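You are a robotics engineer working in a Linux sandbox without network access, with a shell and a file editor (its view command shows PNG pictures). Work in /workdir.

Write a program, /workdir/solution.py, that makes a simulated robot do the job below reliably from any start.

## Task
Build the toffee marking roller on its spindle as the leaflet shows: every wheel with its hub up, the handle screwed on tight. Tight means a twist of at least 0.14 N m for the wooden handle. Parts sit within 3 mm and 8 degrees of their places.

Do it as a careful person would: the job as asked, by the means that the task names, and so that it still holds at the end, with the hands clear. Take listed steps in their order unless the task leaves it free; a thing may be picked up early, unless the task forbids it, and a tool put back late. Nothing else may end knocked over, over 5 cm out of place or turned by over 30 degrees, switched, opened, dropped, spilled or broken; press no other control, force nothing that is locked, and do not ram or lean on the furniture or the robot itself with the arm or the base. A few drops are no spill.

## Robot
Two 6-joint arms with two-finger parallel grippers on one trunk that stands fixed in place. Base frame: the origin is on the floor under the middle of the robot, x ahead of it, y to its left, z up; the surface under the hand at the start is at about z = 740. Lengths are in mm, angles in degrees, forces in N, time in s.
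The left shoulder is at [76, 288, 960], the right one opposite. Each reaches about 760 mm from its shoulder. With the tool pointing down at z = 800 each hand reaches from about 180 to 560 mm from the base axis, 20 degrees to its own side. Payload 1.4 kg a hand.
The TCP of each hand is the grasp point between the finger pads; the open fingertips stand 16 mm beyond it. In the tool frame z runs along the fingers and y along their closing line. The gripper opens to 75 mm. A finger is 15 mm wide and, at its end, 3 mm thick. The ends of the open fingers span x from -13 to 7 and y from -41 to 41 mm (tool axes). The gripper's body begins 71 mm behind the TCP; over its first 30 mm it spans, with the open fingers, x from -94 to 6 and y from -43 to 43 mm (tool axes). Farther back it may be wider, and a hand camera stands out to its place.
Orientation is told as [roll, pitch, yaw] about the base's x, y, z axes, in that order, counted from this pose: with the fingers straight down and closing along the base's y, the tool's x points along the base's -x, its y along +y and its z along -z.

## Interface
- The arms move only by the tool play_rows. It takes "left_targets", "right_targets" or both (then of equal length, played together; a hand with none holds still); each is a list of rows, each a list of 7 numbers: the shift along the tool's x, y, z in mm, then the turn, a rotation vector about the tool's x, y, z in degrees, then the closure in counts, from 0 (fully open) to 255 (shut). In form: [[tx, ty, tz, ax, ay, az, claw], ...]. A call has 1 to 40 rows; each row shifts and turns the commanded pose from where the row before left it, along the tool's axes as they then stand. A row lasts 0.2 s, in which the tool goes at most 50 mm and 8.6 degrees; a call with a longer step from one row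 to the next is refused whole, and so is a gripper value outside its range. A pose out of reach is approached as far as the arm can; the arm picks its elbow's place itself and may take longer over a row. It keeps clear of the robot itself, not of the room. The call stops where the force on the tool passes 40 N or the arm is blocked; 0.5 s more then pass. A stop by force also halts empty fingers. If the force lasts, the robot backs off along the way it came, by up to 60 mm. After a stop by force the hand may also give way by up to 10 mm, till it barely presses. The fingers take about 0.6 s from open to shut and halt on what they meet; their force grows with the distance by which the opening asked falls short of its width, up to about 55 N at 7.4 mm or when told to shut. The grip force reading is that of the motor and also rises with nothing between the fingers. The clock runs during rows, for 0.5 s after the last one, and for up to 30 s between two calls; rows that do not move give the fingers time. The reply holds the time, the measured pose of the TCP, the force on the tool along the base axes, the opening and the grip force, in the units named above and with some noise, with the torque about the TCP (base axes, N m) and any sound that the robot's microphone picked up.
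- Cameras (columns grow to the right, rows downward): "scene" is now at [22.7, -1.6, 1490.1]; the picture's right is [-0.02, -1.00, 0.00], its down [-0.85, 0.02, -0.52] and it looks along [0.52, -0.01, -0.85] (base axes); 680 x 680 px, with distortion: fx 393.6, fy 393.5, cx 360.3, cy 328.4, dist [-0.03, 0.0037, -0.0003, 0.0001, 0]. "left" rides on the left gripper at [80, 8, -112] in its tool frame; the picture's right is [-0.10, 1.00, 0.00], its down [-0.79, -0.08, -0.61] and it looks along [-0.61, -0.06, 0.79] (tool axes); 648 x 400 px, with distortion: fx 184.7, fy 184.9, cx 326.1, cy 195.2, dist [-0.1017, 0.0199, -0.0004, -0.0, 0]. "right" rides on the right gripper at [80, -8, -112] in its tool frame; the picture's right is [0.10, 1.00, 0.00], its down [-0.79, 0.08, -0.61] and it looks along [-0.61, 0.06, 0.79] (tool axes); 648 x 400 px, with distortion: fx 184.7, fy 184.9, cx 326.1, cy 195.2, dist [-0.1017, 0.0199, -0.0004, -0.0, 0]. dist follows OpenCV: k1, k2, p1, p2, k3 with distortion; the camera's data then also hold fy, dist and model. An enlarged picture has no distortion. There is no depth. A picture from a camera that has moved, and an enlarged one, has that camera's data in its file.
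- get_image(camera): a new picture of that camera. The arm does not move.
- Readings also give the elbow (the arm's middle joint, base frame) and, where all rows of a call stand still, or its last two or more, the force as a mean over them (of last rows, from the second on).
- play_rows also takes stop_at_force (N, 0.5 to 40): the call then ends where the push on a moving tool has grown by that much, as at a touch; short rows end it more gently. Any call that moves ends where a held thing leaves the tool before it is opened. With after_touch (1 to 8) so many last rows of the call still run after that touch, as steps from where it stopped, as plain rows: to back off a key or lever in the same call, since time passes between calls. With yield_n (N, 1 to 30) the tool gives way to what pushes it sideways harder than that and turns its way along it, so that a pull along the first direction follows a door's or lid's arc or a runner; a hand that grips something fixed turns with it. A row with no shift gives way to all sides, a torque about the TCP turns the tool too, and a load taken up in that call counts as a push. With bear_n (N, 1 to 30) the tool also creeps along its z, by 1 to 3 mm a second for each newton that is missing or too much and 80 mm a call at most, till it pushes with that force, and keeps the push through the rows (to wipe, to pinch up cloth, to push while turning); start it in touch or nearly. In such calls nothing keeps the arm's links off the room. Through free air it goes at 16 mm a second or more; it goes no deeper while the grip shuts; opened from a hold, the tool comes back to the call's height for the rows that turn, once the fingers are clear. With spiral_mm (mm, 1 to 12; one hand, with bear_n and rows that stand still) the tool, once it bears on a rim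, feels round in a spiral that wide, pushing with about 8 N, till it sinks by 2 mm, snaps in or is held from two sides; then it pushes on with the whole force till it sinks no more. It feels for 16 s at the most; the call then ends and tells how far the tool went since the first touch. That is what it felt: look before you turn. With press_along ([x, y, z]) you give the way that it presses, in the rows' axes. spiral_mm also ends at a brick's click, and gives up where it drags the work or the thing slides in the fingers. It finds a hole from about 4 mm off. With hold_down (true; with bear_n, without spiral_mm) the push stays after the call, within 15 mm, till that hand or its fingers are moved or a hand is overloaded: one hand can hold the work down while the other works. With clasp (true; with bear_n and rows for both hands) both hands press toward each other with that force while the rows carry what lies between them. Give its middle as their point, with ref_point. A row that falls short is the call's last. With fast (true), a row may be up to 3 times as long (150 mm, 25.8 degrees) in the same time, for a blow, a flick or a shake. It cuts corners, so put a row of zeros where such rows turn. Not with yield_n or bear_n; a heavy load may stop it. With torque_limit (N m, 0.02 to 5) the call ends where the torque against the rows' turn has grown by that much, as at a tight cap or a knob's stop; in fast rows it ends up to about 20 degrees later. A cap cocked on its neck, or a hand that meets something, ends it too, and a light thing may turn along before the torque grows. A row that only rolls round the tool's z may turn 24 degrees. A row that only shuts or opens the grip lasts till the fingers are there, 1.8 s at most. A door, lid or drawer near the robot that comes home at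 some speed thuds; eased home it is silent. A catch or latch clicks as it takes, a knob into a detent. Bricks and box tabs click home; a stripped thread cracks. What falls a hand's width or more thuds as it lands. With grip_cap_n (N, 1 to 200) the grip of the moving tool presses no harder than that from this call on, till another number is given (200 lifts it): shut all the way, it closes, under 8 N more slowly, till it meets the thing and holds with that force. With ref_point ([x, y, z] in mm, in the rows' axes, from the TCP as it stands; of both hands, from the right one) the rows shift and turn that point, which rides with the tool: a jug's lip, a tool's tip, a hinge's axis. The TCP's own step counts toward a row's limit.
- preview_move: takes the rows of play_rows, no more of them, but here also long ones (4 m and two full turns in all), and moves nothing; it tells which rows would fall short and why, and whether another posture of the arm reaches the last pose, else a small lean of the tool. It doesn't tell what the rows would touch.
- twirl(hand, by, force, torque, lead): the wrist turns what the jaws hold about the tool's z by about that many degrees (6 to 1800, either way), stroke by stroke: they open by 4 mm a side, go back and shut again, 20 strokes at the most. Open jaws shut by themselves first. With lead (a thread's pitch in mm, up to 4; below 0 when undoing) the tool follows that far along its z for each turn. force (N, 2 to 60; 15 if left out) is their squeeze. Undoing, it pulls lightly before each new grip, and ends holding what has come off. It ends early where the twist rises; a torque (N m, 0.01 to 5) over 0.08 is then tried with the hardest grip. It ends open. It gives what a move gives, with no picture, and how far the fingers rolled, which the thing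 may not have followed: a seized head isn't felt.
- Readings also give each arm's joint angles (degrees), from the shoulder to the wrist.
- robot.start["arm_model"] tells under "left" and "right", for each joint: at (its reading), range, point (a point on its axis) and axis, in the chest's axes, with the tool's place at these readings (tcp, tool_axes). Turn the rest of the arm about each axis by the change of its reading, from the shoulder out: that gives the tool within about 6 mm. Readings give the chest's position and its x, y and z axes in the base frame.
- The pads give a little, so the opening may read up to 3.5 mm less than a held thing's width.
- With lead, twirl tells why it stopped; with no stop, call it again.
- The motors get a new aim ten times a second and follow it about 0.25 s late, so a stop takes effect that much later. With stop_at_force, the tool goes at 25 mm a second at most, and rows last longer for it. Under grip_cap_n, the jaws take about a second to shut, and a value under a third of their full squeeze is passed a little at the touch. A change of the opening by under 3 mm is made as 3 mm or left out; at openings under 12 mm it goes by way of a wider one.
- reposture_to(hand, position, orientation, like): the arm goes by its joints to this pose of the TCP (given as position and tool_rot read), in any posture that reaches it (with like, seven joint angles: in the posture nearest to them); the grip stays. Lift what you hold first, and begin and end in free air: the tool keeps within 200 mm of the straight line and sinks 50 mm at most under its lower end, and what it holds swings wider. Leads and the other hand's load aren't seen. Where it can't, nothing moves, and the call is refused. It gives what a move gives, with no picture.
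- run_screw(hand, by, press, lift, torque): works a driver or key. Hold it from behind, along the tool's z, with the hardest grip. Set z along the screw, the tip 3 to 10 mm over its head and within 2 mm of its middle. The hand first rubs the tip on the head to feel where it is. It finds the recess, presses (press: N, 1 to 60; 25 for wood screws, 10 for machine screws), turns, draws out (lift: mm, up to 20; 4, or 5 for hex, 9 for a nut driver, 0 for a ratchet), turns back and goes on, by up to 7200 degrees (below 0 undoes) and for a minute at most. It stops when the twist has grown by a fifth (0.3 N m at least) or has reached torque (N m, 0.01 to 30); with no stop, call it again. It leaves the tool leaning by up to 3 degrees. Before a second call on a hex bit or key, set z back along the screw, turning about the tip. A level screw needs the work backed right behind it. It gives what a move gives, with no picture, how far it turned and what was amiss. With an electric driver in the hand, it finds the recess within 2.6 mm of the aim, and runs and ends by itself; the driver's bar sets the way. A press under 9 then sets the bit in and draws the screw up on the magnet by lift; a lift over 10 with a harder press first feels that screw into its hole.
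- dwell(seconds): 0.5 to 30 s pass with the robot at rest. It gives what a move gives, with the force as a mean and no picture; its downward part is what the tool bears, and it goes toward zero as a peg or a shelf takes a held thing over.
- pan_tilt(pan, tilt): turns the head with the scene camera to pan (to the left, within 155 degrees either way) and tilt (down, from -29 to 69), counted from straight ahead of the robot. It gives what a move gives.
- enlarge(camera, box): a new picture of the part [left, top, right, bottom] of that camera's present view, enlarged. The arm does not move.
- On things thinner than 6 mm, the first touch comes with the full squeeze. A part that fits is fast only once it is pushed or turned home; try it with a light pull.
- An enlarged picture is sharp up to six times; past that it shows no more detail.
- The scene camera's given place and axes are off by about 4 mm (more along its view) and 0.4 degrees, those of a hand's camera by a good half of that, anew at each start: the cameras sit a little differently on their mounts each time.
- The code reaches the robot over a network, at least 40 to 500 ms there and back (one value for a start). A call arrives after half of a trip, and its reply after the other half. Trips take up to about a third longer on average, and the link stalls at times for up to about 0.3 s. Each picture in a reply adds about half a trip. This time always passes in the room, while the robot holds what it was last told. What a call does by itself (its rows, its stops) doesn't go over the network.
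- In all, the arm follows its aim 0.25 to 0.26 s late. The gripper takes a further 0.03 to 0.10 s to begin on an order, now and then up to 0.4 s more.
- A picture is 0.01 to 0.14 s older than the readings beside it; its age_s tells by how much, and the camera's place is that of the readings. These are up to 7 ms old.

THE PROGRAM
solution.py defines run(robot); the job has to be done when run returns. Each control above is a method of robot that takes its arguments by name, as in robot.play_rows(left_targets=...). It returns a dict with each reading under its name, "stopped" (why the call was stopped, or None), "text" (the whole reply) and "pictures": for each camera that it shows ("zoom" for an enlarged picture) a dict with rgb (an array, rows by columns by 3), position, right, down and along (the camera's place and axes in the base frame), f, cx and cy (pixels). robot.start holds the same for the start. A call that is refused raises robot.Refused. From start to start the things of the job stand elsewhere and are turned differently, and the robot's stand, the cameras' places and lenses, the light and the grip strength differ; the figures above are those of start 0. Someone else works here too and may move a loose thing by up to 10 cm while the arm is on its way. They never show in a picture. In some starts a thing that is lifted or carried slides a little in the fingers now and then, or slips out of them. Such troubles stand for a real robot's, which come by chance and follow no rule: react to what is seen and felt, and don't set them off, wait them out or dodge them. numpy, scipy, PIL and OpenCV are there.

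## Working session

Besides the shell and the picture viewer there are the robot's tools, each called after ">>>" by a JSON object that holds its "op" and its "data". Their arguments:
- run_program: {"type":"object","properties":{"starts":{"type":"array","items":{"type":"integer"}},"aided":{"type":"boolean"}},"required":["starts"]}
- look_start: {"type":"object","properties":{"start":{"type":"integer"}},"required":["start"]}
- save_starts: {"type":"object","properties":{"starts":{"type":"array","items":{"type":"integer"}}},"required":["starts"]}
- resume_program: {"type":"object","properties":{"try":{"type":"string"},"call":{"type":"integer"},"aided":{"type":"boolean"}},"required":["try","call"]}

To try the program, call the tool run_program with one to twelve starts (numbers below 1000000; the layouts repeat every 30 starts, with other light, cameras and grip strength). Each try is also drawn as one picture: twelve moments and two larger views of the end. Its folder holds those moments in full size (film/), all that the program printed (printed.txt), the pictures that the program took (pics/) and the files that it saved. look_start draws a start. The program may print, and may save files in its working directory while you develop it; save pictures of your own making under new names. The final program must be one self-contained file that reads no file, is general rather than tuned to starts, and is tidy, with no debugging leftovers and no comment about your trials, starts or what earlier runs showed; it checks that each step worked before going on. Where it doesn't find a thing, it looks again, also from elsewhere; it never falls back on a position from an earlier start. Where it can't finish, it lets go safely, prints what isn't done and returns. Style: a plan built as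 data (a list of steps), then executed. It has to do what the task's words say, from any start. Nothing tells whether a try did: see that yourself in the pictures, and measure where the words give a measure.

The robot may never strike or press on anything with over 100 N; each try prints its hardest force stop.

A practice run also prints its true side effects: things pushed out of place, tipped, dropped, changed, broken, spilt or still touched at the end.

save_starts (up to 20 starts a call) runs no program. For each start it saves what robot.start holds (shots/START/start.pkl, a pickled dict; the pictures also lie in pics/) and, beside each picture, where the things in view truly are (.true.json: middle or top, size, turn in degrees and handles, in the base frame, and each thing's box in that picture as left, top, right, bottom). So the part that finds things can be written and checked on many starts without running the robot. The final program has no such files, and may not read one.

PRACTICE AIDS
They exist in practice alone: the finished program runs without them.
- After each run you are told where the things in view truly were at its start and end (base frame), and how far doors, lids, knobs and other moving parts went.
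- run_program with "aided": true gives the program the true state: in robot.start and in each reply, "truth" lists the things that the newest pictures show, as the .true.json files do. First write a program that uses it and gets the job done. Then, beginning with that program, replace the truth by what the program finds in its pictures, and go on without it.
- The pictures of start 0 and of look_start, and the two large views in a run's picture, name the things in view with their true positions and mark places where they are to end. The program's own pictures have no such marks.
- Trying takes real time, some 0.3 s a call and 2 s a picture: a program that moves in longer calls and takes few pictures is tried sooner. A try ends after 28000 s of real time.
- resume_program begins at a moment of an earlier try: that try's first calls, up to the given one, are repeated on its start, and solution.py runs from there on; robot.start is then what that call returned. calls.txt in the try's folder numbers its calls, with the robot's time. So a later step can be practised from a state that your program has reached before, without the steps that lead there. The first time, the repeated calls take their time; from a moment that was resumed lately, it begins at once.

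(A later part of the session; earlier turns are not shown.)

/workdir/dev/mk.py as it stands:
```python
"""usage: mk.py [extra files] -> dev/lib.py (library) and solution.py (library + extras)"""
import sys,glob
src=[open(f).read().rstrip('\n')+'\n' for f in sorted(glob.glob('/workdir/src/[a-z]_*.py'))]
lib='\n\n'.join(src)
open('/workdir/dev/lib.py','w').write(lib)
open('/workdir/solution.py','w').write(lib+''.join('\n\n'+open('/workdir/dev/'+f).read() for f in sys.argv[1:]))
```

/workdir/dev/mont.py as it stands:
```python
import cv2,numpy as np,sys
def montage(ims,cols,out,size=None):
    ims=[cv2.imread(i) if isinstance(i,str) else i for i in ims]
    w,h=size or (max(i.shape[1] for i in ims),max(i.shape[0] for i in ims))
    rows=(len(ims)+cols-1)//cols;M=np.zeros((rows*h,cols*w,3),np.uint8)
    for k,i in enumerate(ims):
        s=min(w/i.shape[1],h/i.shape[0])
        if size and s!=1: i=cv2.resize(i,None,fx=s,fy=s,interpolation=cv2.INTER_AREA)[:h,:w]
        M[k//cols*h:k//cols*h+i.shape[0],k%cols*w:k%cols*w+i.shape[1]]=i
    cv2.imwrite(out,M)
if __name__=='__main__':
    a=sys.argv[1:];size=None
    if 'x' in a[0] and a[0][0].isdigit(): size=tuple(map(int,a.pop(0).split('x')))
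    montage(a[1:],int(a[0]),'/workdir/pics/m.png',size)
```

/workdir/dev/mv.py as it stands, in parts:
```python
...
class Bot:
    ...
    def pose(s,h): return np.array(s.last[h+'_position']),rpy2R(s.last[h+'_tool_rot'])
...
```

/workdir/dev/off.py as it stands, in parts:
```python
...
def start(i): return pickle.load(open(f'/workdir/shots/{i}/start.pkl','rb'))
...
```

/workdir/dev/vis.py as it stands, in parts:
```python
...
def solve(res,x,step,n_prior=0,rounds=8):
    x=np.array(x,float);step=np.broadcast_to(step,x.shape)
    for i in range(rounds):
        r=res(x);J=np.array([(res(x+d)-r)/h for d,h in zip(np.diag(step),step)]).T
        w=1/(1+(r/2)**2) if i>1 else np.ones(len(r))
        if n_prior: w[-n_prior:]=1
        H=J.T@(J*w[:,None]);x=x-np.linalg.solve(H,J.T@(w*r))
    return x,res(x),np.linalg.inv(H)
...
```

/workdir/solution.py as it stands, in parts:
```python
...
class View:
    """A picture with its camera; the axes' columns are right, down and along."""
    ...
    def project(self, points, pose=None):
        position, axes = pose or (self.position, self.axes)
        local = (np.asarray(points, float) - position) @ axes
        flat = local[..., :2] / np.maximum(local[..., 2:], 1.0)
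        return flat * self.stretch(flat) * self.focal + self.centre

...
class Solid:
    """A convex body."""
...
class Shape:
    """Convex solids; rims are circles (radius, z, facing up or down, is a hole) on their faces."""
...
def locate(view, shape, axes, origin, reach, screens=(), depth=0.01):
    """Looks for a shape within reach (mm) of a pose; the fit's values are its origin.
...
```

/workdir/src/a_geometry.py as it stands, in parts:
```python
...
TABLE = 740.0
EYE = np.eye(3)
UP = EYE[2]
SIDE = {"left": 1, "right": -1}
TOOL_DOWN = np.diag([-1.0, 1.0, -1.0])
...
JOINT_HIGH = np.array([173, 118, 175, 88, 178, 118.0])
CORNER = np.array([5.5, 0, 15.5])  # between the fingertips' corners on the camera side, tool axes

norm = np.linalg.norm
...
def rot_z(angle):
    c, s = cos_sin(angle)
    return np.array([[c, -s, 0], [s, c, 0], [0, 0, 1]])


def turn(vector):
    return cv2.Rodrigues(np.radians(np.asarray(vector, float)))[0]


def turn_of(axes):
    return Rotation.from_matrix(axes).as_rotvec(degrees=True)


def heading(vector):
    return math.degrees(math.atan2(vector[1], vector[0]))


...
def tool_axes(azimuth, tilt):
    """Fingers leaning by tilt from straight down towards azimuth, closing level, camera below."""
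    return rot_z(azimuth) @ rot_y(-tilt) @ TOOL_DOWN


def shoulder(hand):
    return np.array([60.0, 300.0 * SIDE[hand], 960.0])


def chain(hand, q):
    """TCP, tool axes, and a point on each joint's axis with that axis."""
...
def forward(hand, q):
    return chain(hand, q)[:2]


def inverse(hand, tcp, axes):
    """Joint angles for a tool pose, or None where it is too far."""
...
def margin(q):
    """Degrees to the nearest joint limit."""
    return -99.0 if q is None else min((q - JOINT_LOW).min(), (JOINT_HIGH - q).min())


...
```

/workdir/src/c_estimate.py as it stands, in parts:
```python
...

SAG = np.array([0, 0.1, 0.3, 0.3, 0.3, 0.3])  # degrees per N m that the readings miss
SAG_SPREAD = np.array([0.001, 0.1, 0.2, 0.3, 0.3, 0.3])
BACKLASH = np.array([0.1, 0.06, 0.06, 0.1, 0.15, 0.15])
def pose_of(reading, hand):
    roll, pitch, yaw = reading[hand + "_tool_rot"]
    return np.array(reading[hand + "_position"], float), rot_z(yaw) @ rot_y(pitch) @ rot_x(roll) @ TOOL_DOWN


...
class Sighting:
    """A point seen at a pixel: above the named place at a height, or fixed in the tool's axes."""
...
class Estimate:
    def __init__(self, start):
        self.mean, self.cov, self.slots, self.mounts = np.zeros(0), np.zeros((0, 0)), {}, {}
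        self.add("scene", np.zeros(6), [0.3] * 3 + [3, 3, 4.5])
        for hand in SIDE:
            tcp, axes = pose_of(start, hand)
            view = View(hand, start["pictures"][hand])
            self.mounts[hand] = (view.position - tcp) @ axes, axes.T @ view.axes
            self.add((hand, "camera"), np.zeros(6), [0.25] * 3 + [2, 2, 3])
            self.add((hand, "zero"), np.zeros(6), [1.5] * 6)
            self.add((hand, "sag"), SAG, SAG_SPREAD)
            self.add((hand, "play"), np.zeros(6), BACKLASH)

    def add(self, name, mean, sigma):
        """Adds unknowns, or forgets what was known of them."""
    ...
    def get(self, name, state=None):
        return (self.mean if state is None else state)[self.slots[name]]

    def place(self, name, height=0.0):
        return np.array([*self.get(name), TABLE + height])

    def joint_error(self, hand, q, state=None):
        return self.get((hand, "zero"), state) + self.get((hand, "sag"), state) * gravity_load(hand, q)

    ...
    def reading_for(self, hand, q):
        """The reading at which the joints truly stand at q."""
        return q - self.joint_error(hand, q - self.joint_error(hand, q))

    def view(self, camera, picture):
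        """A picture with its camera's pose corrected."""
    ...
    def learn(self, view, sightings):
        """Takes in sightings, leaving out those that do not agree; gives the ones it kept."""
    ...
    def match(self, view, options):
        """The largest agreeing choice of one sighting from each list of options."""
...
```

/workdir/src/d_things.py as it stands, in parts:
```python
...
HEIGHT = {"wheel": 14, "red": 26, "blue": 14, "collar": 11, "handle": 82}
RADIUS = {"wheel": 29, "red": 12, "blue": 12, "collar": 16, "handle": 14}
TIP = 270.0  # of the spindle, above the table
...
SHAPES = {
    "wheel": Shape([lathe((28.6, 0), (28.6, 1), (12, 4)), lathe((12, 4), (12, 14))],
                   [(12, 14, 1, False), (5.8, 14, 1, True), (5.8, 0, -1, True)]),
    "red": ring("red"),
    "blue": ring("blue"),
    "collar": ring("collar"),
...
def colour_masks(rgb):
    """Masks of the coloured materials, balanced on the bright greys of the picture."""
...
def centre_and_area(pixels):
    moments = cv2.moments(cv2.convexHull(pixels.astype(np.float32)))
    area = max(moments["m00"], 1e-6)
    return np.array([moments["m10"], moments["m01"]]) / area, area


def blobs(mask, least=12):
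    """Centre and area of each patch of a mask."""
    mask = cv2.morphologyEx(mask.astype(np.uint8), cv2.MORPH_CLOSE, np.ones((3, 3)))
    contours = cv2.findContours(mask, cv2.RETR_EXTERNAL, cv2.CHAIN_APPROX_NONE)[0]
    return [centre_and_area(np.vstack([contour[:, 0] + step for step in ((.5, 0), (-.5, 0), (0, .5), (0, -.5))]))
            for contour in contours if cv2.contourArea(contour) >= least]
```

View /workdir/pics/m.png

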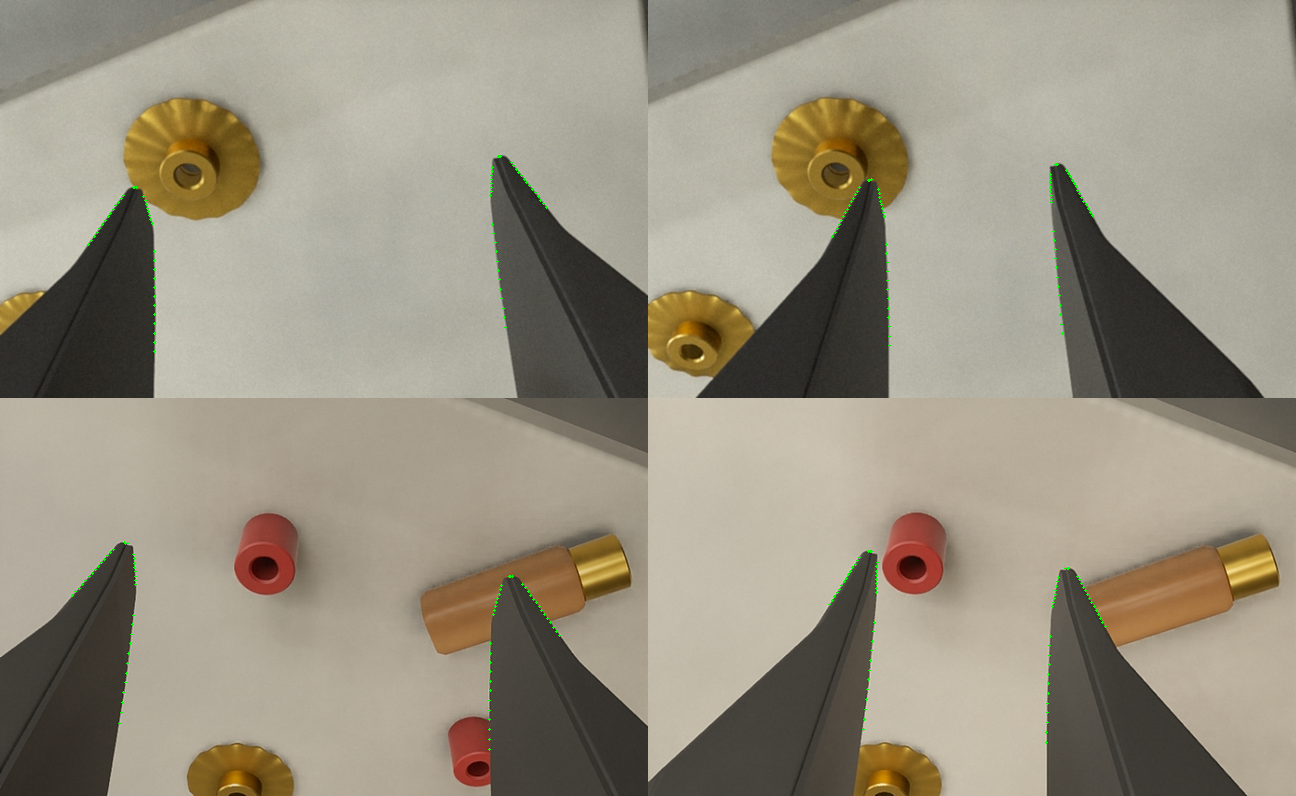

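```bash
cd /workdir/src; sed -i 's/CORNER = np.array(\[5.5, 0, 15.5\])/CORNER = np.array([6.0, 0, 15.7])/' a_geometry.py
sed -i 's/\[0.25\] \* 3 + \[2, 2, 3\]/[0.25] * 3 + [2.2, 2.2, 4]/; s/SAG = np.array(\[0, 0.1, 0.3, 0.3, 0.3, 0.3\])/SAG = np.array([0, 0.03, 0.23, 0.4, 0.3, 0.3])/; s/SAG_SPREAD = np.array(\[0.001, 0.1, 0.2, 0.3, 0.3, 0.3\])/SAG_SPREAD = np.array([0.001, 0.08, 0.12, 0.2, 0.3, 0.3])/' c_estimate.py
cat >> d_things.py <<'E'

def finger(side, opening):
    """The tip and the root of a finger, in tool axes."""
    def section(z, far, thickness):
        return [(x, side * (opening / 2 + y), z) for x in (6, far) for y in (0.26, thickness)]

    return (Solid(section(15.7, -6, 3.0), section(-8, -25, 7.2)),
            Solid(section(-7, -25, 7.2), section(-50, -62, 32)))


def finger_screens(tool, opening, grow=1.0):
    return [(solid, tool[1], tool[0], grow) for side in (-1, 1) for solid in finger(side, opening)]
E
cat > e_motion.py <<'E'
# ---------------------------------------------------------------------------------------------
# Keeping clear, finding routes and moving the soft arms
# ---------------------------------------------------------------------------------------------

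DEAD_BAND = np.array([0.45, 1.1, 0.9, 1.2, 1.1, 1.0])  # how far a command leads a sliding joint
LEAST_STEP = np.array([0.12, 0.35, 0.28, 0.5, 0.45, 0.33])  # of a joint that breaks loose
JOINT_SETS = [list(chosen) for count in range(1, 7) for chosen in itertools.combinations(range(6), count)]
ROBOT_BOXES = [((-70, -412, 850), (163, 412, 900)), ((-90, -110, 0), (110, 110, 900)), ((-75, -55, 0), (35, 55, 1600))]


class Trouble(Exception):
    """A step did not work out."""


def hand_balls(hand, opening):
    """Balls (x, y, z, radius) that cover the gripper and its camera, in tool axes."""
    balls = [(x, 0, -84, 22) for x in (-14, -44, -74)]
    balls += [(-44, 0, -110, 36), (-44, 0, -140, 36), (-82, 0, -108, 22), (89, 8 * SIDE[hand], -123, 19)]
    balls += [(x, 8 * SIDE[hand], -122, 8) for x in (0, 15, 30, 45, 60)]
    for side in (-1, 1):
        balls += [(x, side * 40, -78, 22) for x in (-16, -44, -72)]
        balls += [(x, side * (opening / 2 + 0.75 * radius), z, radius) for x, z, radius in (
            (-1, 9, 5), (-7, -4, 8), (-6, -20, 11), (-26, -20, 10), (-6, -42, 15), (-28, -42, 16),
            (-52, -44, 16), (-78, -56, 16))]
    return np.array(balls, float)


def arm_balls(hand, q, tool_balls):
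    """Balls that cover the arm and what rides on its tool, in the base frame."""
    tcp, axes, (_, top, elbow, wrist, cuff, _), joint_axes = chain(hand, q)
    out = np.cross(cuff - wrist, joint_axes[1]) / 74
    links = [(*top + (elbow - top) * t, 46) for t in (0.6, 0.8)] + [(*elbow, 58)]
    links += [(*elbow + (wrist - elbow) * t, 48 - 10 * t) for t in (0.2, 0.4, 0.6, 0.8)]
    links += [(*wrist, 44), (*cuff, 40), (*cuff + 55 * out, 42), (*wrist + 30 * out, 40)]
    return np.vstack([np.c_[tool_balls[:, :3] @ axes.T + tcp, tool_balls[:, 3]], links])


def signed_distance(beyond):
    return norm(np.maximum(beyond, 0), axis=-1) + np.minimum(beyond.max(-1), 0)


class Room:
    """Boxes (low and high corner), turned slabs and upright posts (x, y, radius, top) to keep clear of."""

    def __init__(self, boxes=(), posts=(), slabs=()):
        self.boxes = np.array([*ROBOT_BOXES, *boxes], float)
        self.posts = np.array(posts, float).reshape(-1, 4)
        self.slabs = list(slabs)

    def gaps(self, balls):
        points = balls[:, None, :3]
        gaps = [signed_distance(np.maximum(self.boxes[:, 0] - points, points - self.boxes[:, 1]))]
        radial = norm(points[..., :2] - self.posts[:, :2], axis=-1) - self.posts[:, 2]
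        gaps.append(signed_distance(np.stack([radial, points[..., 2] - self.posts[:, 3]], -1)))
        gaps += [signed_distance(abs((points - centre) @ axes) - half) for centre, axes, half in self.slabs]
        return np.hstack(gaps).min(1) - balls[:, 3]


def straight_path(hand, start, tcp, axes):
    """Joint angles along the tool's straight way to a pose, or None where the arm cannot follow."""
    tcp0, axes0 = forward(hand, start)
    spin = turn_of(axes @ axes0.T)
    count = max(1, math.ceil(max(norm(tcp - tcp0) / 12, norm(spin) / 3)))
    path = [start]
    for share in np.arange(1, count + 1) / count:
        q = inverse(hand, tcp0 + (tcp - tcp0) * share, turn(spin * share) @ axes0)
        if margin(q) < min(4, margin(start) - 0.1) or abs(q - path[-1]).max() > 12:
            return None
        path.append(q)
    return path[1:]


def joint_path(start, goal):
    count = max(1, math.ceil(abs(goal - start).max() / 2.5))
    return list(np.linspace(start, goal, count + 1)[1:])


def find_route(hand, start, goal, gap, wanted=22):
    """A path that keeps the wanted gap, less so only near its two ends; None if there is none."""
    ends = [(forward(hand, q)[0], gap(q)) for q in (start, goal)]

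    def free(q):
        tcp = forward(hand, q)[0]
        return gap(q) >= min(wanted, *[room - 1.5 + 0.15 * norm(tcp - end) for end, room in ends])

    def leg(first, last):
        for path in (straight_path(hand, first, *forward(hand, last)), joint_path(first, last)):
            if path and all(map(free, path[::-1][::2])):
                return path
        return None

    if path := leg(start, goal):
        return path
    random = np.random.default_rng(0)
    vias = [start + (goal - start) * random.uniform(-0.1, 1.1) + random.normal(size=6) * random.uniform(4, 28)
            for _ in range(500)]
    vias = sorted((q for q in vias if margin(q) > 6 and gap(q) > wanted),
                  key=lambda q: norm(q - start) + norm(q - goal))
    heads, tails = [], []
    for via in vias[:150]:
        head, tail = leg(start, via), leg(via, goal)
        if head and tail:
            return head + tail
        heads += [head] if head else []
        tails += [(via, tail)] if tail else []
    for head, (via, tail) in itertools.product(heads[:14], tails[:14]):
        if middle := leg(head[-1], via):
            return head + middle + tail
    return None


class Link:
    """The robot with its latest readings."""

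    def __init__(self, robot):
        self.robot, self.reading = robot, robot.start

    def call(self, control, **arguments):
        try:
            reply = getattr(self.robot, control)(**arguments)
        except self.robot.Refused as refusal:
            raise Trouble(f"{control} was refused: {refusal}") from refusal
        if "left_position" in reply:
            self.reading = reply
        return reply


class Arm:
    """One arm. Paths and poses are true ones; only `read` and `command` are in the motors' terms."""

    def __init__(self, hand, link, estimate):
        self.hand, self.link, self.estimate = hand, link, estimate
        self.command, self.claw, self.load = None, 0, np.zeros((0, 4))

    @property
    def read(self):
        return inverse(self.hand, *pose_of(self.link.reading, self.hand))

    @property
    def joints(self):
        return self.read + self.estimate.joint_error(self.hand, self.read)

    @property
    def tool(self):
        return forward(self.hand, self.joints)

    @property
    def opening(self):
        return self.link.reading[self.hand + "_width"]

    def point(self, offset):
        tcp, axes = self.tool
        return tcp + axes @ offset

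    def tool_balls(self):
        return np.vstack([hand_balls(self.hand, self.opening), self.load])

    def anchor(self):
        """Sets the command to where the arm stands, so that rows count from a known pose."""
        here = self.read
        tcp, axes = forward(self.hand, here)
        angles = Rotation.from_matrix(axes @ TOOL_DOWN).as_euler("xyz", degrees=True)
        self.link.call("reposture_to", hand=self.hand, position=tcp.tolist(), orientation=angles.tolist())
        self.command = here

    def play(self, commands, still=0, **options):
        """Runs through commanded joint angles; tells whether it got to the end of them."""
        if self.command is None:
            self.anchor()
        rows = []
        for before, after in zip([self.command, *commands], commands):
            (tcp0, axes0), (tcp, axes) = forward(self.hand, before), forward(self.hand, after)
            spin = turn_of(axes0.T @ axes)
            count = max(1, math.ceil(max(norm(tcp - tcp0) / 48, norm(spin) / 8.4)))
            rows += [[*((tcp - tcp0) @ axes0 @ turn(spin * k / count) / count).tolist(),
                      *(spin / count).tolist(), self.claw] for k in range(count)]
        rows += [[0] * 6 + [self.claw]] * still
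        end, self.command = [self.command, *commands][-1], None
        for first in range(0, len(rows), 40):
            reply = self.link.call("play_rows", **{self.hand + "_targets": rows[first:first + 40]}, **options)
            if reply["stopped"] or any("out of reach" in key for key in reply):
                return False
        self.command = end
        return True

    def follow(self, path, every=2, still=2, **options):
        """Follows a path, with the command leading each joint by its friction."""
        if self.command is None:
            self.anchor()
        readings = [self.read] + [self.estimate.reading_for(self.hand, q) for q in path]
        lead, commands = np.clip(self.command - readings[0], -DEAD_BAND, DEAD_BAND), []
        for before, after in zip(readings, readings[1:]):
            lead = np.clip(lead + 6 * (after - before), -DEAD_BAND, DEAD_BAND)
            commands.append(after + lead)
        if not self.play(commands[::-1][::every][::-1], still, **options):
            raise Trouble(f"the {self.hand} arm was stopped: {self.link.reading['stopped']}")

    def shift(self, offset, every=1):
        tcp, axes = self.tool
        path = straight_path(self.hand, self.joints, tcp + offset, axes)
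        if path is None:
            raise Trouble(f"the {self.hand} arm cannot reach that far")
        self.follow(path, every)

    def grip(self, opening, **options):
        self.claw = int(round(255 * (1 - opening / 75)))
        self.play([], still=1, **options)

    def settle(self, offset, target, axes, within=(0.8, 0.8, 2.0), lean=1.0, tries=14):
        """Nudges the joints till a point of the tool is at the target; tells whether it got there.

        Joints stick and slip, so each nudge uses the few of them that promise the least error.
        """
        weights = 1 / np.array([*within, lean, lean, 3 * lean])
        pushing = np.zeros(6)
        for attempt in range(tries + 1):
            if self.command is None:
                self.anchor()
            tcp, now, points, joint_axes = chain(self.hand, self.joints)
            point = tcp + now @ offset
            error = np.r_[target - point, turn_of(axes @ now.T)] * weights
            if abs(error).max() < 1 or attempt == tries:
                self.relax()
                return abs(error).max() < 1
            slopes = np.c_[np.radians(np.cross(joint_axes, point - points)), joint_axes].T * weights[:, None]

            def outcome(chosen):
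                part, least = slopes[:, chosen], LEAST_STEP[chosen]
                wish = np.linalg.solve(part.T @ part + 0.02 * np.eye(len(chosen)), part.T @ error)
                step = np.zeros(6)
                step[chosen] = wish
                likely = np.sign(wish) * np.maximum(abs(wish), 0.85 * least)
                return norm(error - part @ likely) ** 2 + norm(part * least / 3) ** 2, step

            step = min(map(outcome, JOINT_SETS), key=lambda result: result[0])[1]
            way, lead = np.sign(step), self.command - self.read
            fresh = abs(step) + 0.65 * DEAD_BAND
            further = np.where(way == pushing, way * lead + np.maximum(0.6 * abs(step), 0.4 * LEAST_STEP), 0)
            push = np.minimum(np.maximum(fresh, further), abs(step) + 2 * DEAD_BAND)
            lead = np.where(way, way * push, np.clip(lead, -0.35 * DEAD_BAND, 0.35 * DEAD_BAND))
            pushing = way
            if not self.play([self.read + lead], still=1):
                raise Trouble(f"the {self.hand} arm was stopped: {self.link.reading['stopped']}")

    def relax(self):
        """Takes the strain off the joints, so that they do not creep."""
        self.play([self.read + np.clip(self.command - self.read, -0.3 * DEAD_BAND, 0.3 * DEAD_BAND)])
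E
cd ../dev; cat > x0.py <<'E'
import pickle
np.set_printoptions(precision=1,suppress=True,linewidth=200)
LOG=[]
_call=Link.call
def _logged(self,control,**k):
    r=_call(self,control,**k)
    LOG.append((control,k,{a:b for a,b in r.items() if a not in('pictures','text')},list(r.get('pictures',{}))))
    if r.get('stopped') or 'sound' in r['text'] or 'heard' in r['text'] or 'out of reach' in r['text']: print('   !!',len(LOG),control,r.get('stopped'),[(a,b) for a,b in r.items() if not a.startswith(('left_','right_','chest','head','time','text','pictures','truth','stopped','right joints','left joints'))])
    return r
Link.call=_logged
def save(): pickle.dump(LOG,open('log.pkl','wb'))
def kind_of(name):
    for k in('wheel','red','blue','collar','handle','spindle','leaflet'):
        if k in name: return k
E
cat > x1.py <<'E'
class Cell:
    def __init__(s,robot):
        s.link=Link(robot);s.est=Estimate(robot.start);s.arms={h:Arm(h,s.link,s.est) for h in SIDE};s.parts={}
    def picture(s,cam):
        r=s.link.call('get_image',camera=cam);s.truth=r.get('truth');return s.est.view(cam,r['pictures'][cam])
    def zoom(s,cam,points):
        if cam in SIDE:
            tcp,ax=s.arms[cam].tool;off,m=s.est.mounts[cam];e=s.est.get((cam,'camera'))
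            uv=s.lens[cam].project(points,(tcp+ax@(off+m@e[3:]),ax@m))
        else: uv=s.lens[cam].project(points)
        w,h=s.lens[cam].size;lo,hi=uv.min(0).clip(0,(w-20,h-20)),uv.max(0).clip(20,(w,h))
        r=s.link.call('enlarge',camera=cam,box=[int(lo[0]),int(lo[1]),int(hi[0]+1),int(hi[1]+1)]);s.truth=r.get('truth')
        return s.est.view(cam,r['pictures']['zoom'])
    def room(s,skip=()):
        x,y=s.est.get('spindle')
        boxes=[((x-35,y-35,0),(x+35,y+35,798)),((x-14,y-58,0),(x+14,y+58,750)),((x-325,y+455,0),(x+900,y+2000,2500)),((x-390,y+490,0),(x,y+560,2500)),
                 ((x+60,y-2000,0),(x+900,y-470,930)),((x+470,-2000,0),(3000,2000,2500)),((x+190,y-70,0),(x+400,y+430,1060)),((x-240,y-425,0),(x+460,y+425,TABLE))]
        posts=[(x,y,6,1010),(x,y,17,836)]+[(*s.est.get(n),42 if k=='handle' else RADIUS[k],TABLE+(24 if k=='handle' else HEIGHT[k])) for n,k in s.parts.items() if n not in skip]
        return Room(boxes,posts)
    def gap(s,h,skip=(),opening=None):
        a=s.arms[h];o=s.arms['left' if h=='right' else 'right'];room=s.room(skip);ob=arm_balls(o.hand,o.joints,o.tool_balls())
        tb=a.tool_balls() if opening is None else hand_balls(h,opening)
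        def g(q):
            B=arm_balls(h,q,tb)
            return min(room.gaps(B).min(),(norm(B[:,None,:3]-ob[:,:3],axis=2)-B[:,3:]-ob[:,3]).min()-10)
        return g
    def go(s,h,q,skip=()):
        a=s.arms[h];path=find_route(h,a.joints,q,s.gap(h,skip))
        if path is None: raise Trouble('no route')
        a.follow(path,3 if len(path)>12 else 2)
    def marks(s,v):
        m=colour_masks(v.rgb);B={k:blobs(m[k]) for k in('wheel','red','blue')};opts=[]
        for name,k in s.parts.items():
            if k not in B: continue
            P=s.est.place(name);off=np.array([0,0,HEIGHT[k]/2])
            if (P-v.position)@v.axes[:,2]<.4*norm(P-v.position): continue
            c,a=centre_and_area(v.project(SHAPES[k].points+P));u=v.project(P+off)
            opts.append([Sighting(name,off,b+u-c,.5) for b,ab in B[k] if .8<ab/a<1.35 and norm(b-c)<50])
        return s.est.learn(v,s.est.match(v,opts))
    def fingers(s,h):
        a=s.arms[h];v=s.zoom(h,[a.point((6,y,z)) for y in(-62,62) for z in(30,-10)]);tcp,ax=v.tool;S=[]
        for side in(-1,1):
            tip,root=finger(side,75);f=locate(v,Shape([tip]),ax,tcp,9,[(root,ax,tcp,1.)])
            o=CORNER+(0,side*38,0);S.append(Sighting('tool',o,v.project(f.values+ax@o),.6));print('finger',h,round(f.score,2),(f.values-tcp)@ax)
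        s.est.learn(v,S);print(s.est.get((h,'camera')))
def park_q(h): return inverse(h,np.array([200,SIDE[h]*300.,975]),tool_axes(SIDE[h]*(0 if h=='left' else 12),12))
def aided_setup(robot,hands=('left','right')):
    c=Cell(robot);c.lens={h:View(h,robot.start['pictures'][h]) for h in SIDE}
    for h,a in c.arms.items(): a.follow(joint_path(a.joints,park_q(h)),3)
    c.link.call('pan_tilt',pan=0,tilt=55);c.lens['scene']=c.picture('scene')
    for i,t in enumerate(c.truth):
        k=kind_of(t['name'])
        if k=='spindle': c.est.add(k,t['centre'][:2],[.1,.1])
        elif k!='leaflet':
            c.est.add(f'{k}{i}',t['centre'][:2],[.35,.35]);c.parts[f'{k}{i}']=k
            if k=='handle': c.handle=(f'{k}{i}',t['yaw']+180)
    c.marks(c.lens['scene'])
    S=c.est.place('spindle')
    for h in hands:
        a=c.arms[h];m=SIDE[h]
        for i,(dx,dy,z,az,tilt) in enumerate(((-110,230,160,-15,0),(-150,240,110,-45,35),(-60,150,130,10,35),(-20,250,110,-70,30),(-130,120,170,-10,45))):
            q=inverse(h,S+(dx,m*dy,z),tool_axes(m*az,tilt))
            if margin(q)<6 or c.gap(h)(q)<22: print('skip',i,margin(q));continue
            c.go(h,q)
            if i==0: c.fingers(h)
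            print('marks',len(c.marks(c.picture(h))))
        c.go(h,park_q(h))
    return c
def nearest(c,k,P):
    T=[t for t in c.truth if kind_of(t['name'])==k]
    return min(T,key=lambda t:norm(np.array(t['centre'])-P)) if T else None
def cube(P,r): return P+r*np.array(list(itertools.product((-1,1),repeat=3)))
FLOOR={'wheel':4.,'red':0.,'blue':0.,'collar':0.}
def look_part(c,h,name):
    k=c.parts[name];a=c.arms[h];P=c.est.place(name);off=UP*HEIGHT[k]/2
    v=c.zoom(h,SHAPES[k].points*(1+14/RADIUS[k],1+14/RADIUS[k],2)+P-off)
    f=locate(v,SHAPES[k],EYE,P,8,finger_screens(v.tool,a.opening),depth=5)
    c.est.learn(v,[Sighting(name,off,v.project(f.values+off),.7)])
    print('  look',name,round(f.score,2),'fit-pred',f.values-P,'G-P',a.point(CORNER)-c.est.place(name),len(LOG));return f
def pick(c,h,name,az,tilt):
    a=c.arms[h];k=c.parts[name];R=tool_axes(az,tilt);P=c.est.place(name,FLOOR[k])
    a.grip(2*RADIUS[k]+18 if k!='wheel' else 42)
    c.go(h,inverse(h,P+(0,0,40)-R@CORNER,R));look_part(c,h,name)
    a.follow(straight_path(h,a.joints,P+(0,0,12)-R@CORNER,R),1);look_part(c,h,name)
    n=len(LOG);ok=a.settle(CORNER,P+(0,0,6),R,(1,1,2.5),1.2);print('  settle',ok,len(LOG)-n,a.point(CORNER)-P,turn_of(a.tool[1]@R.T))
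    a.follow(straight_path(h,a.joints,P+(0,0,-2)-R@CORNER,a.tool[1]),1);print('  down',a.point(CORNER)-P,c.link.reading[h+'_ft_force'])
    look_part(c,h,name)
    a.grip(0);print('  shut',a.opening,c.link.reading[h+'_finger_force'],a.point(CORNER)-P)
    tcp,ax=a.tool;held=((c.est.place(name)-tcp)@ax*(1,0,1),ax.T@UP)
    del c.parts[name];a.shift((0,0,50));a.load=np.array([[*held[0]+held[1]*HEIGHT[k]/2,max(RADIUS[k],15)]])
    c.zoom(h,cube(a.point(held[0]),30));t=nearest(c,k,a.point(held[0]));print('  lifted',t['centre']-a.point(held[0]+held[1]*HEIGHT[k]/2),t['tilt'],a.opening)
    return held
def upright(ax,up):
    w=np.cross(ax@up,UP);return turn(np.degrees(w)*(math.asin(min(1,norm(w)))/max(norm(w),1e-9)))@ax
def thread(c,h,k,held,az,tilt,depth=60):
    a=c.arms[h];foot,up=held;R=upright(tool_axes(az,tilt),up);T=c.est.place('spindle',TIP)
    c.go(h,inverse(h,T+(0,0,35)-R@foot,R));a.follow(straight_path(h,a.joints,T+(0,0,9)-R@foot,R),1)
    corr=np.zeros(3)
    for i in range(2):
        c.zoom(h,cube(T,30));t=nearest(c,k,T);corr=t['centre']-a.point(foot+up*HEIGHT[k]/2);print('  hover',corr,t['tilt'])
        n=len(LOG);ok=a.settle(foot,T+(0,0,5)-corr,R,(.7,.7,2),1.);print('  settle',ok,len(LOG)-n,a.point(foot)+corr-T)
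    for d in(-4,-12,-30,-depth):
        a.follow(straight_path(h,a.joints,T-corr+(0,0,d)-R@foot,R),1)
        c.zoom(h,cube(a.point(foot),30));t=nearest(c,k,a.point(foot));print('  down',d,a.point(foot)+corr-T,t['centre']-T-UP*HEIGHT[k]/2,t['tilt'],c.link.reading[h+'_ft_force'],a.opening)
    a.grip(66 if k!='wheel' else 50);a.load=np.zeros((0,4));a.shift(-60*rot_z(az)[:,0]+(0,0,20))
    c.picture(h);print('  after',[(t['centre'],t['tilt']) for t in c.truth if norm(t['centre'][:2]-T[:2])<20])
def run(robot):
    try:
        c=aided_setup(robot,['right']);S=c.est.place('spindle');h='right'
        for k in('wheel','red','blue','collar'):
            name=min([n for n in c.parts if c.parts[n]==k],key=lambda n:abs(c.est.get(n)[1]-S[1]+200));P=c.est.place(name)
            print(name,P)
            held=pick(c,h,name,heading(P-shoulder(h)),45)
            thread(c,h,k,held,heading(S-shoulder(h)),45)
    finally: save()
E
python3 mk.py x0.py x1.py; python3 -c "import py_compile;py_compile.compile('/workdir/solution.py')"
```

```text
(no output)
```

>>> {"op": "run_program", "data": {"starts": [0], "aided": true}}

```text
start 0: the program crashed; ended at 87 s after 74 calls; force stops 1, the hardest at 40 N; side effects: none; picture: runs/011_start0/film.png
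truly, at the start (base frame, mm): brass marking wheel middle [404.0, 76.0, 747.0], turned -44.0 degrees; long red spacer middle [369.0, -265.0, 753.0], turned -95.0 degrees; brass marking wheel middle [341.0, 189.0, 747.0], turned 127.0 degrees; short blue spacer middle [625.0, -231.0, 747.0], turned -19.0 degrees; brass marking wheel middle [516.0, -238.0, 747.0], turned -44.0 degrees; short blue spacer middle [527.0, 52.0, 747.0], turned -118.0 degrees; brass marking wheel middle [565.0, 231.0, 747.0], turned 149.0 degrees; long red spacer middle [440.0, -137.0, 753.0], turned -33.0 degrees; brass marking wheel middle [624.0, 86.0, 747.0], turned 55.0 degrees; steel collar middle [699.0, -186.0, 745.0], turned -147.0 degrees; wooden handle middle [351.0, -159.0, 752.0], turned 133.0 degrees; roller spindle middle [530.0, -50.0, 881.0], turned -90.0 degrees
truly, at the end (base frame, mm): brass marking wheel middle [404.0, 76.0, 747.0], turned -44.0 degrees; long red spacer middle [369.0, -265.0, 753.0], turned -95.0 degrees; brass marking wheel middle [341.0, 189.0, 747.0], turned 127.0 degrees; short blue spacer middle [625.0, -231.0, 747.0], turned -19.0 degrees; brass marking wheel middle [531.0, -50.0, 841.0], turned -22.0 degrees; short blue spacer middle [527.0, 52.0, 747.0], turned -118.0 degrees; brass marking wheel middle [565.0, 231.0, 747.0], turned 149.0 degrees; long red spacer middle [440.0, -137.0, 753.0], turned -33.0 degrees; brass marking wheel middle [624.0, 86.0, 747.0], turned 55.0 degrees; steel collar middle [699.0, -186.0, 745.0], turned -147.0 degrees; wooden handle middle [351.0, -159.0, 752.0], turned 133.0 degrees; roller spindle middle [530.0, -50.0, 881.0], turned -90.0 degrees
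finger right 0.96 [ 0.5 -2.5  0.5]
finger right 0.91 [ 0.6 -0.6  0.5]
[-0.   0.   0.   1.3  0.3  3.5]
marks 6
marks 4
marks 4
marks 4
marks 5
wheel4 [ 516.  -238.1  740. ]
  look wheel4 0.47 fit-pred [-0.5  1.9  1.1] G-P [-1.3 -0.  42.1] 21
  look wheel4 0.48 fit-pred [-1.5  0.7  1.1] G-P [ 0.5  1.4 17.4] 23
  settle True 3 [ 0.5 -0.2  7.7] [ 0.1  0.1 -0.1]
  down [-0.   1.  -0.8] [-0.2, -0.3, 2.3]
  look wheel4 0.43 fit-pred [-0.8  0.1  1. ] G-P [-0.1  0.9  2.9] 28
  shut 22.9 55.0 [ 0.2  0.9 -0.9]
  lifted [-0.7  0.5 -1.2] 2 22.9
  hover [-3.7  1.1 -0.4] 1
  settle True 5 [-0.6 -0.4  2.8]
  hover [-3.1  0.5 -0.2] 0
  settle True 14 [-0.8  0.5  3.8]
  down -4 [ -1.5  -2.3 -15.1] [ -1.  -2. -15.] 1 [6.0, 3.5, 1.7] 22.7
  down -12 [ -3.2   1.3 -23.1] [ -2.  -1. -23.] 1 [6.1, 3.9, 1.6] 22.7
  down -30 [ -2.1  -2.3 -41.7] [ -2.  -1. -42.] 1 [5.0, 3.4, 1.3] 22.7
  down -60 [ -2.5  -0.3 -66. ] [ -1.  -1. -66.] 1 [5.4, 2.8, 0.4] 22.7
   !! 63 play_rows None [('heard', 'thud')]
  after [([531.0, -50.0, 841.0], 0), ([530.0, -50.0, 881.0], 0)]
red1 [ 369. -265.  740.]
  look red1 0.6 fit-pred [ 1.3 -1.   0.4] G-P [-3.5 -2.4 38.1] 68
  look red1 0.76 fit-pred [-1.8 -0.3  1.6] G-P [-2.5 -1.1 10.4] 70
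  settle True 3 [-0.7 -1.   7.1] [-0.   0.1 -0. ]
   !! 74 play_rows stopped in row 3 (right hand): the force on the tool passed its limit at 40 N (the readings are from after the stop); the commanded pose is now the measured one [('stops so far', '1, the hardest at 40 N')]
Traceback (most recent call last):
  File "solution.py", line 955, in run
    held=pick(c,h,name,heading(P-shoulder(h)),45)
  File "solution.py", line 928, in pick
    a.follow(straight_path(h,a.joints,P+(0,0,-2)-R@CORNER,a.tool[1]),1);print('  down',a.point(CORNER)-P,c.link.reading[h+'_ft_force'])
    ~~~~~~~~^^^^^^^^^^^^^^^^^^^^^^^^^^^^^^^^^^^^^^^^^^^^^^^^^^^^^^^^^^^
  File "solution.py", line 773, in follow
    raise Trouble(f"the {self.hand} arm was stopped: {self.link.reading['stopped']}")
<run_path>.Trouble: the right arm was stopped: stopped in row 3 (right hand): the force on the tool passed its limit at 40 N (the readings are from after the stop); the commanded pose is now the measured one
```

```bash
cd /workdir/dev; cat > lg.py <<'E'
import pickle,sys,numpy as np
np.set_printoptions(precision=1,suppress=True,linewidth=200)
run,a,b=sys.argv[1],int(sys.argv[2]),int(sys.argv[3])
for i,(n,k,r,p) in enumerate(pickle.load(open(f'/workdir/runs/{run}/log.pkl','rb'))[a-1:b],a):
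    h='left' if 'left_targets' in k or k.get('hand')=='left' else 'right'
    rows=k.get(h+'_targets')
    if 'time' in r: print(i,n,h[0],len(rows or []),np.sum(rows,0)[:6] if rows else '',rows and rows[-1][6],'t',r['time'],r[h+'_position'],r[h+'_tool_rot'],'F',r[h+'_ft_force'],r[h+'_ft_torque'],'w',r[h+'_width'],r[h+'_finger_force'],r['stopped'] or '',r.get('heard',''))
    else: print(i,n,k)
E
python3 lg.py 011_start0 20 74; ls ../runs/011_start0/pics | grep png | tr '\n' ' '
```

```text
20 play_rows r 13 [-199.2   57.7  304.    -7.9  -33.4  -19.5] 112 t 33.6 [508.3, -238.9, 799.7] [-0.6, -45.3, 10.8] F [-3.5, -1.1, 1.8] [-0.05, 0.08, -0.06] w 41.9 0.0  
21 enlarge {'camera': 'right', 'box': [277, 75, 382, 153]}
22 play_rows r 5 [35.4 -0.2 16.2  1.   1.8  1.8] 112 t 35.5 [510.0, -237.3, 775.2] [-0.4, -45.6, 10.5] F [1.2, -1.0, 2.7] [-0.06, 0.1, 0.04] w 41.9 0.0  
23 enlarge {'camera': 'right', 'box': [271, 109, 381, 180]}
24 play_rows r 2 [-2.2 -6.2  3.4  0.5 -0.3  0.3] 112 t 36.8 [509.9, -239.1, 771.4] [-0.5, -45.5, 10.3] F [-1.5, -0.2, 2.5] [0.0, 0.08, -0.02] w 41.9 0.0  
25 play_rows r 2 [ 1.6  1.5  1.3 -0.1  0.1  0.5] 112 t 37.8 [509.9, -239.0, 769.4] [-0.4, -45.5, 10.3] F [-0.8, -0.6, 2.2] [-0.02, 0.08, 0.03] w 41.9 0.0  
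26 play_rows r 1 [-4.6 -0.5 -3.5  0.  -0.2 -0.7] 112 t 38.6 [510.0, -238.9, 769.5] [-0.4, -45.5, 10.3] F [-0.3, -0.2, 0.7] [-0.02, 0.01, 0.05] w 41.9 0.0  
27 play_rows r 3 [15.1  1.9  8.  -0.   0.6  0. ] 112 t 39.8 [509.4, -237.7, 761.0] [-0.5, -45.5, 10.5] F [-0.2, -0.3, 2.3] [-0.07, 0.11, 0.07] w 41.9 0.1  
28 enlarge {'camera': 'right', 'box': [270, 132, 381, 196]}
29 play_rows r 1 [0 0 0 0 0 0] 255 t 41.5 [509.7, -237.8, 761.2] [-0.5, -45.6, 10.5] F [0.5, 0.0, 3.5] [-0.03, 0.05, 0.03] w 22.9 55.0  
30 play_rows r 7 [-58.9  -0.5 -42.    0.1  -1.8  -0. ] 255 t 43.5 [502.1, -238.9, 799.4] [-0.4, -43.5, 10.4] F [0.5, -0.6, -4.7] [0.02, -0.08, 0.02] w 22.9 54.9  
31 enlarge {'camera': 'right', 'box': [281, 101, 380, 211]}
32 play_rows r 15 [-234.4  177.2 -103.6  -17.     1.3  -12.2] 255 t 47.5 [518.7, -51.0, 1061.0] [-0.2, -44.6, 31.0] F [-7.7, -3.8, -5.0] [-0.02, -0.08, -0.02] w 22.7 55.2  
33 play_rows r 4 [  9.2 -11.8   8.8   1.7  -2.8  -0. ] 255 t 48.9 [526.8, -54.9, 1032.2] [-0.4, -44.6, 30.2] F [6.2, 3.1, 2.1] [-0.04, 0.07, 0.01] w 22.7 55.3  
34 enlarge {'camera': 'right', 'box': [276, 96, 386, 210]}
35 play_rows r 2 [-2.4  0.1  4.9 -0.   0.4 -0. ] 255 t 50.1 [527.0, -54.8, 1031.9] [-0.4, -44.6, 30.2] F [-0.6, 1.0, -1.0] [-0.06, 0.03, 0.01] w 22.7 54.9  
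36 play_rows r 2 [-2.7 -0.1 -0.9  0.  -0.4 -0. ] 255 t 51.1 [527.0, -54.6, 1032.0] [-0.4, -44.6, 30.2] F [-3.6, -1.6, -3.6] [0.01, 0.0, 0.0] w 22.7 54.9  
37 play_rows r 2 [-2.7 -0.7 -1.  -0.  -0.4 -1.2] 255 t 52.1 [528.2, -54.2, 1035.0] [-0.5, -45.0, 30.4] F [-2.4, -1.0, -3.3] [0.02, 0.03, -0.05] w 22.7 55.4  
38 play_rows r 2 [-0.5  0.3 -0.2  0.  -0.   0.4] 255 t 53.2 [528.2, -54.2, 1035.2] [-0.5, -45.0, 30.4] F [-3.0, -1.6, -3.0] [0.02, 0.04, -0.06] w 22.7 54.4  
39 play_rows r 1 [10.5  0.4  4.2 -0.1  1.6  0.1] 255 t 54.0 [528.2, -54.3, 1035.0] [-0.4, -45.0, 30.3] F [1.1, 0.8, -0.1] [-0.01, -0.01, -0.04] w 22.7 55.0  
40 enlarge {'camera': 'right', 'box': [276, 91, 387, 206]}
41 play_rows r 2 [-3.4  4.4 -1.2 -0.3 -0.5 -0.3] 255 t 55.2 [527.1, -52.3, 1035.2] [-0.5, -45.0, 30.6] F [0.9, 0.2, -0.3] [-0.01, 0.02, -0.03] w 22.7 54.9  
42 play_rows r 2 [-0.7 -5.2 -0.5  0.4 -0.1  0.4] 255 t 56.2 [528.3, -54.4, 1035.1] [-0.5, -45.0, 30.4] F [-2.0, -0.1, -2.7] [0.02, 0.01, -0.02] w 22.7 54.8  
43 play_rows r 2 [-1.1  5.3 -0.3 -0.4 -0.1 -0.4] 255 t 57.2 [527.1, -52.3, 1035.2] [-0.5, -45.0, 30.6] F [-2.8, -1.9, -3.2] [0.0, -0.06, -0.01] w 22.7 55.3  
44 play_rows r 2 [-0.7 -5.3 -0.6  0.4 -0.1  0.4] 255 t 58.2 [528.8, -54.3, 1035.9] [-0.4, -45.1, 30.3] F [-3.3, -1.1, -3.5] [-0.02, -0.04, -0.03] w 22.7 54.9  
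45 play_rows r 2 [ 4.2  5.2  1.9 -0.4  0.6 -0.4] 255 t 59.2 [527.3, -52.1, 1035.8] [-0.4, -45.1, 30.6] F [-1.3, -1.5, -2.9] [-0.01, 0.0, -0.01] w 22.7 55.6  
46 play_rows r 2 [-1.5 -5.5 -0.9  0.4 -0.3  0.4] 255 t 60.2 [528.8, -54.6, 1036.2] [-0.5, -45.2, 30.4] F [-0.4, 0.1, -1.0] [0.0, 0.01, -0.04] w 22.7 55.0  
47 play_rows r 2 [ 2.8  5.6  1.4 -0.5  0.4 -0.4] 255 t 61.2 [527.7, -52.3, 1036.0] [-0.4, -45.1, 30.6] F [1.5, 1.1, -0.9] [-0.02, -0.03, 0.0] w 22.7 55.4  
48 play_rows r 2 [ 0.2 -5.6 -0.2  0.4  0.   0.4] 255 t 62.2 [528.7, -54.4, 1036.0] [-0.4, -45.1, 30.3] F [1.3, 0.9, 0.0] [-0.01, 0.03, -0.05] w 22.7 54.8  
49 play_rows r 2 [-0.2  5.5  0.1 -0.4 -0.  -0.4] 255 t 63.2 [527.5, -52.5, 1036.0] [-0.4, -45.1, 30.6] F [1.5, 0.2, 0.0] [0.0, 0.05, 0.0] w 22.7 54.7  
50 play_rows r 2 [ 0.2 -5.5 -0.2  0.4  0.   0.4] 255 t 64.2 [528.7, -54.5, 1035.9] [-0.4, -45.1, 30.3] F [0.6, 0.1, -0.5] [0.01, 0.0, -0.05] w 22.7 55.3  
51 play_rows r 2 [-0.2  5.5  0.1 -0.4 -0.  -0.4] 255 t 65.2 [527.7, -52.4, 1035.9] [-0.4, -45.1, 30.6] F [-1.1, -0.6, -0.7] [0.01, 0.02, -0.03] w 22.7 55.2  
52 play_rows r 2 [ 0.2 -5.5 -0.2  0.4  0.   0.4] 255 t 66.2 [528.6, -54.5, 1035.8] [-0.4, -45.1, 30.3] F [0.5, 1.1, -1.4] [0.0, 0.01, -0.01] w 22.7 54.8  
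53 play_rows r 2 [-0.2  5.5  0.1 -0.4 -0.  -0.4] 255 t 67.2 [527.6, -52.8, 1035.8] [-0.4, -45.1, 30.5] F [1.7, 1.2, -0.4] [-0.02, 0.01, -0.05] w 22.7 54.8  
54 play_rows r 1 [ 0.3 -0.7  0.1  0.1  0.   0.1] 255 t 68.0 [527.5, -52.8, 1035.8] [-0.4, -45.1, 30.5] F [1.7, 0.8, -0.3] [0.01, -0.05, -0.05] w 22.7 54.9  
55 play_rows r 3 [ 5.5 -3.9  3.4 -0.5 -1.2 -0.5] 255 t 69.3 [527.0, -55.4, 1016.9] [-0.5, -44.2, 30.6] F [6.0, 3.5, 1.7] [-0.01, 0.09, -0.1] w 22.7 55.2  
56 enlarge {'camera': 'right', 'box': [273, 97, 383, 210]}
57 play_rows r 3 [ 5.5  8.3  5.7 -0.7 -0.  -0.2] 255 t 70.6 [525.5, -51.9, 1009.0] [-0.1, -44.1, 30.9] F [6.1, 3.9, 1.6] [-0.07, 0.07, -0.08] w 22.7 54.7  
58 enlarge {'camera': 'right', 'box': [272, 96, 382, 210]}
59 play_rows r 3 [ 13.9 -13.5  11.7   2.8   0.1   1.1] 255 t 72.0 [526.6, -55.3, 990.4] [-0.4, -43.9, 30.5] F [5.0, 3.4, 1.3] [0.02, 0.1, 0.05] w 22.7 55.0  
60 enlarge {'camera': 'right', 'box': [273, 96, 383, 210]}
61 play_rows r 4 [21.4  7.7 20.7 -0.8 -0.  -0.6] 255 t 73.5 [526.1, -53.5, 966.0] [-0.4, -44.5, 30.8] F [5.4, 2.8, 0.4] [-0.02, 0.12, 0.02] w 22.7 54.7  
62 enlarge {'camera': 'right', 'box': [273, 97, 383, 210]}
63 play_rows r 1 [0 0 0 0 0 0] 85 t 74.7 [526.9, -52.5, 966.6] [-0.4, -44.8, 30.9] F [5.2, 0.8, 0.8] [0.0, 0.08, 0.07] w 49.8 0.1  thud
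64 play_rows r 8 [ 38.5   1.8 -54.4  -0.1   2.3   0. ] 85 t 76.9 [475.2, -80.9, 981.9] [-0.4, -44.4, 30.7] F [4.3, 2.5, 1.9] [0.05, 0.04, -0.01] w 49.8 0.1  
65 get_image {'camera': 'right'}
66 play_rows r 1 [0 0 0 0 0 0] 112 t 78.0 [474.9, -80.7, 981.9] [-0.4, -44.4, 30.8] F [3.7, 1.4, 0.7] [0.11, -0.02, 0.0] w 41.8 0.1  
67 play_rows r 10 [ 260.7 -129.4   17.    14.1    0.1   14.7] 112 t 80.6 [359.2, -267.1, 795.6] [-0.7, -44.9, 9.4] F [0.1, 0.8, 2.8] [-0.04, 0.08, -0.08] w 41.8 0.0  
68 enlarge {'camera': 'right', 'box': [295, 93, 364, 180]}
69 play_rows r 5 [19.1 -0.2 18.8  1.6  0.1  1.4] 112 t 82.5 [360.4, -265.7, 768.5] [-0.6, -45.2, 9.2] F [1.2, -0.6, 2.7] [0.02, 0.06, 0.05] w 41.8 0.0  
70 enlarge {'camera': 'right', 'box': [289, 126, 361, 210]}
71 play_rows r 2 [-1.7  0.7  4.9 -0.7 -0.7 -0.7] 112 t 83.6 [361.8, -265.5, 764.5] [-0.6, -45.6, 9.2] F [0.0, 0.2, 3.2] [0.0, 0.12, 0.03] w 41.8 0.1  
72 play_rows r 2 [-0.3  0.5  0.6 -0.1 -0.2 -0.1] 112 t 84.6 [362.3, -265.2, 764.9] [-0.6, -45.7, 9.3] F [0.4, -0.5, 3.7] [-0.01, 0.04, 0.03] w 41.8 0.1  
73 play_rows r 1 [-0.7 -1.8 -1.8  0.2  0.3  0.2] 112 t 85.5 [362.1, -265.6, 765.2] [-0.6, -45.7, 9.2] F [-0.1, 0.3, 0.8] [-0.01, 0.07, 0.01] w 41.8 0.1  
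74 play_rows r 3 [-2.1  0.2 11.7  0.6 -1.2  0.5] 112 t 86.9 [360.7, -265.7, 758.6] [-0.5, -45.4, 9.2] F [-3.2, -0.4, 5.1] [0.07, 0.13, 0.1] w 41.8 0.0 stopped in row 3 (right hand): the force on the tool passed its limit at 40 N (the readings are from after the stop); the commanded pose is now the measured one 
000_left.png 000_right.png 000_scene.png 007_scene.png 009_zoom.png 010_right.png 013_right.png 015_right.png 018_right.png 020_right.png 025_zoom.png 028_zoom.png 033_zoom.png 037_zoom.png 041_zoom.png 048_zoom.png 067_zoom.png 069_zoom.png 071_zoom.png 073_zoom.png 077_right.png 081_zoom.png 083_zoom.png 
```

```bash
cd /workdir; python3 dev/mont.py 430x266 3 $(ls runs/011_start0/pics/*.png | tail -n +11)
```

```text
(no output)
```

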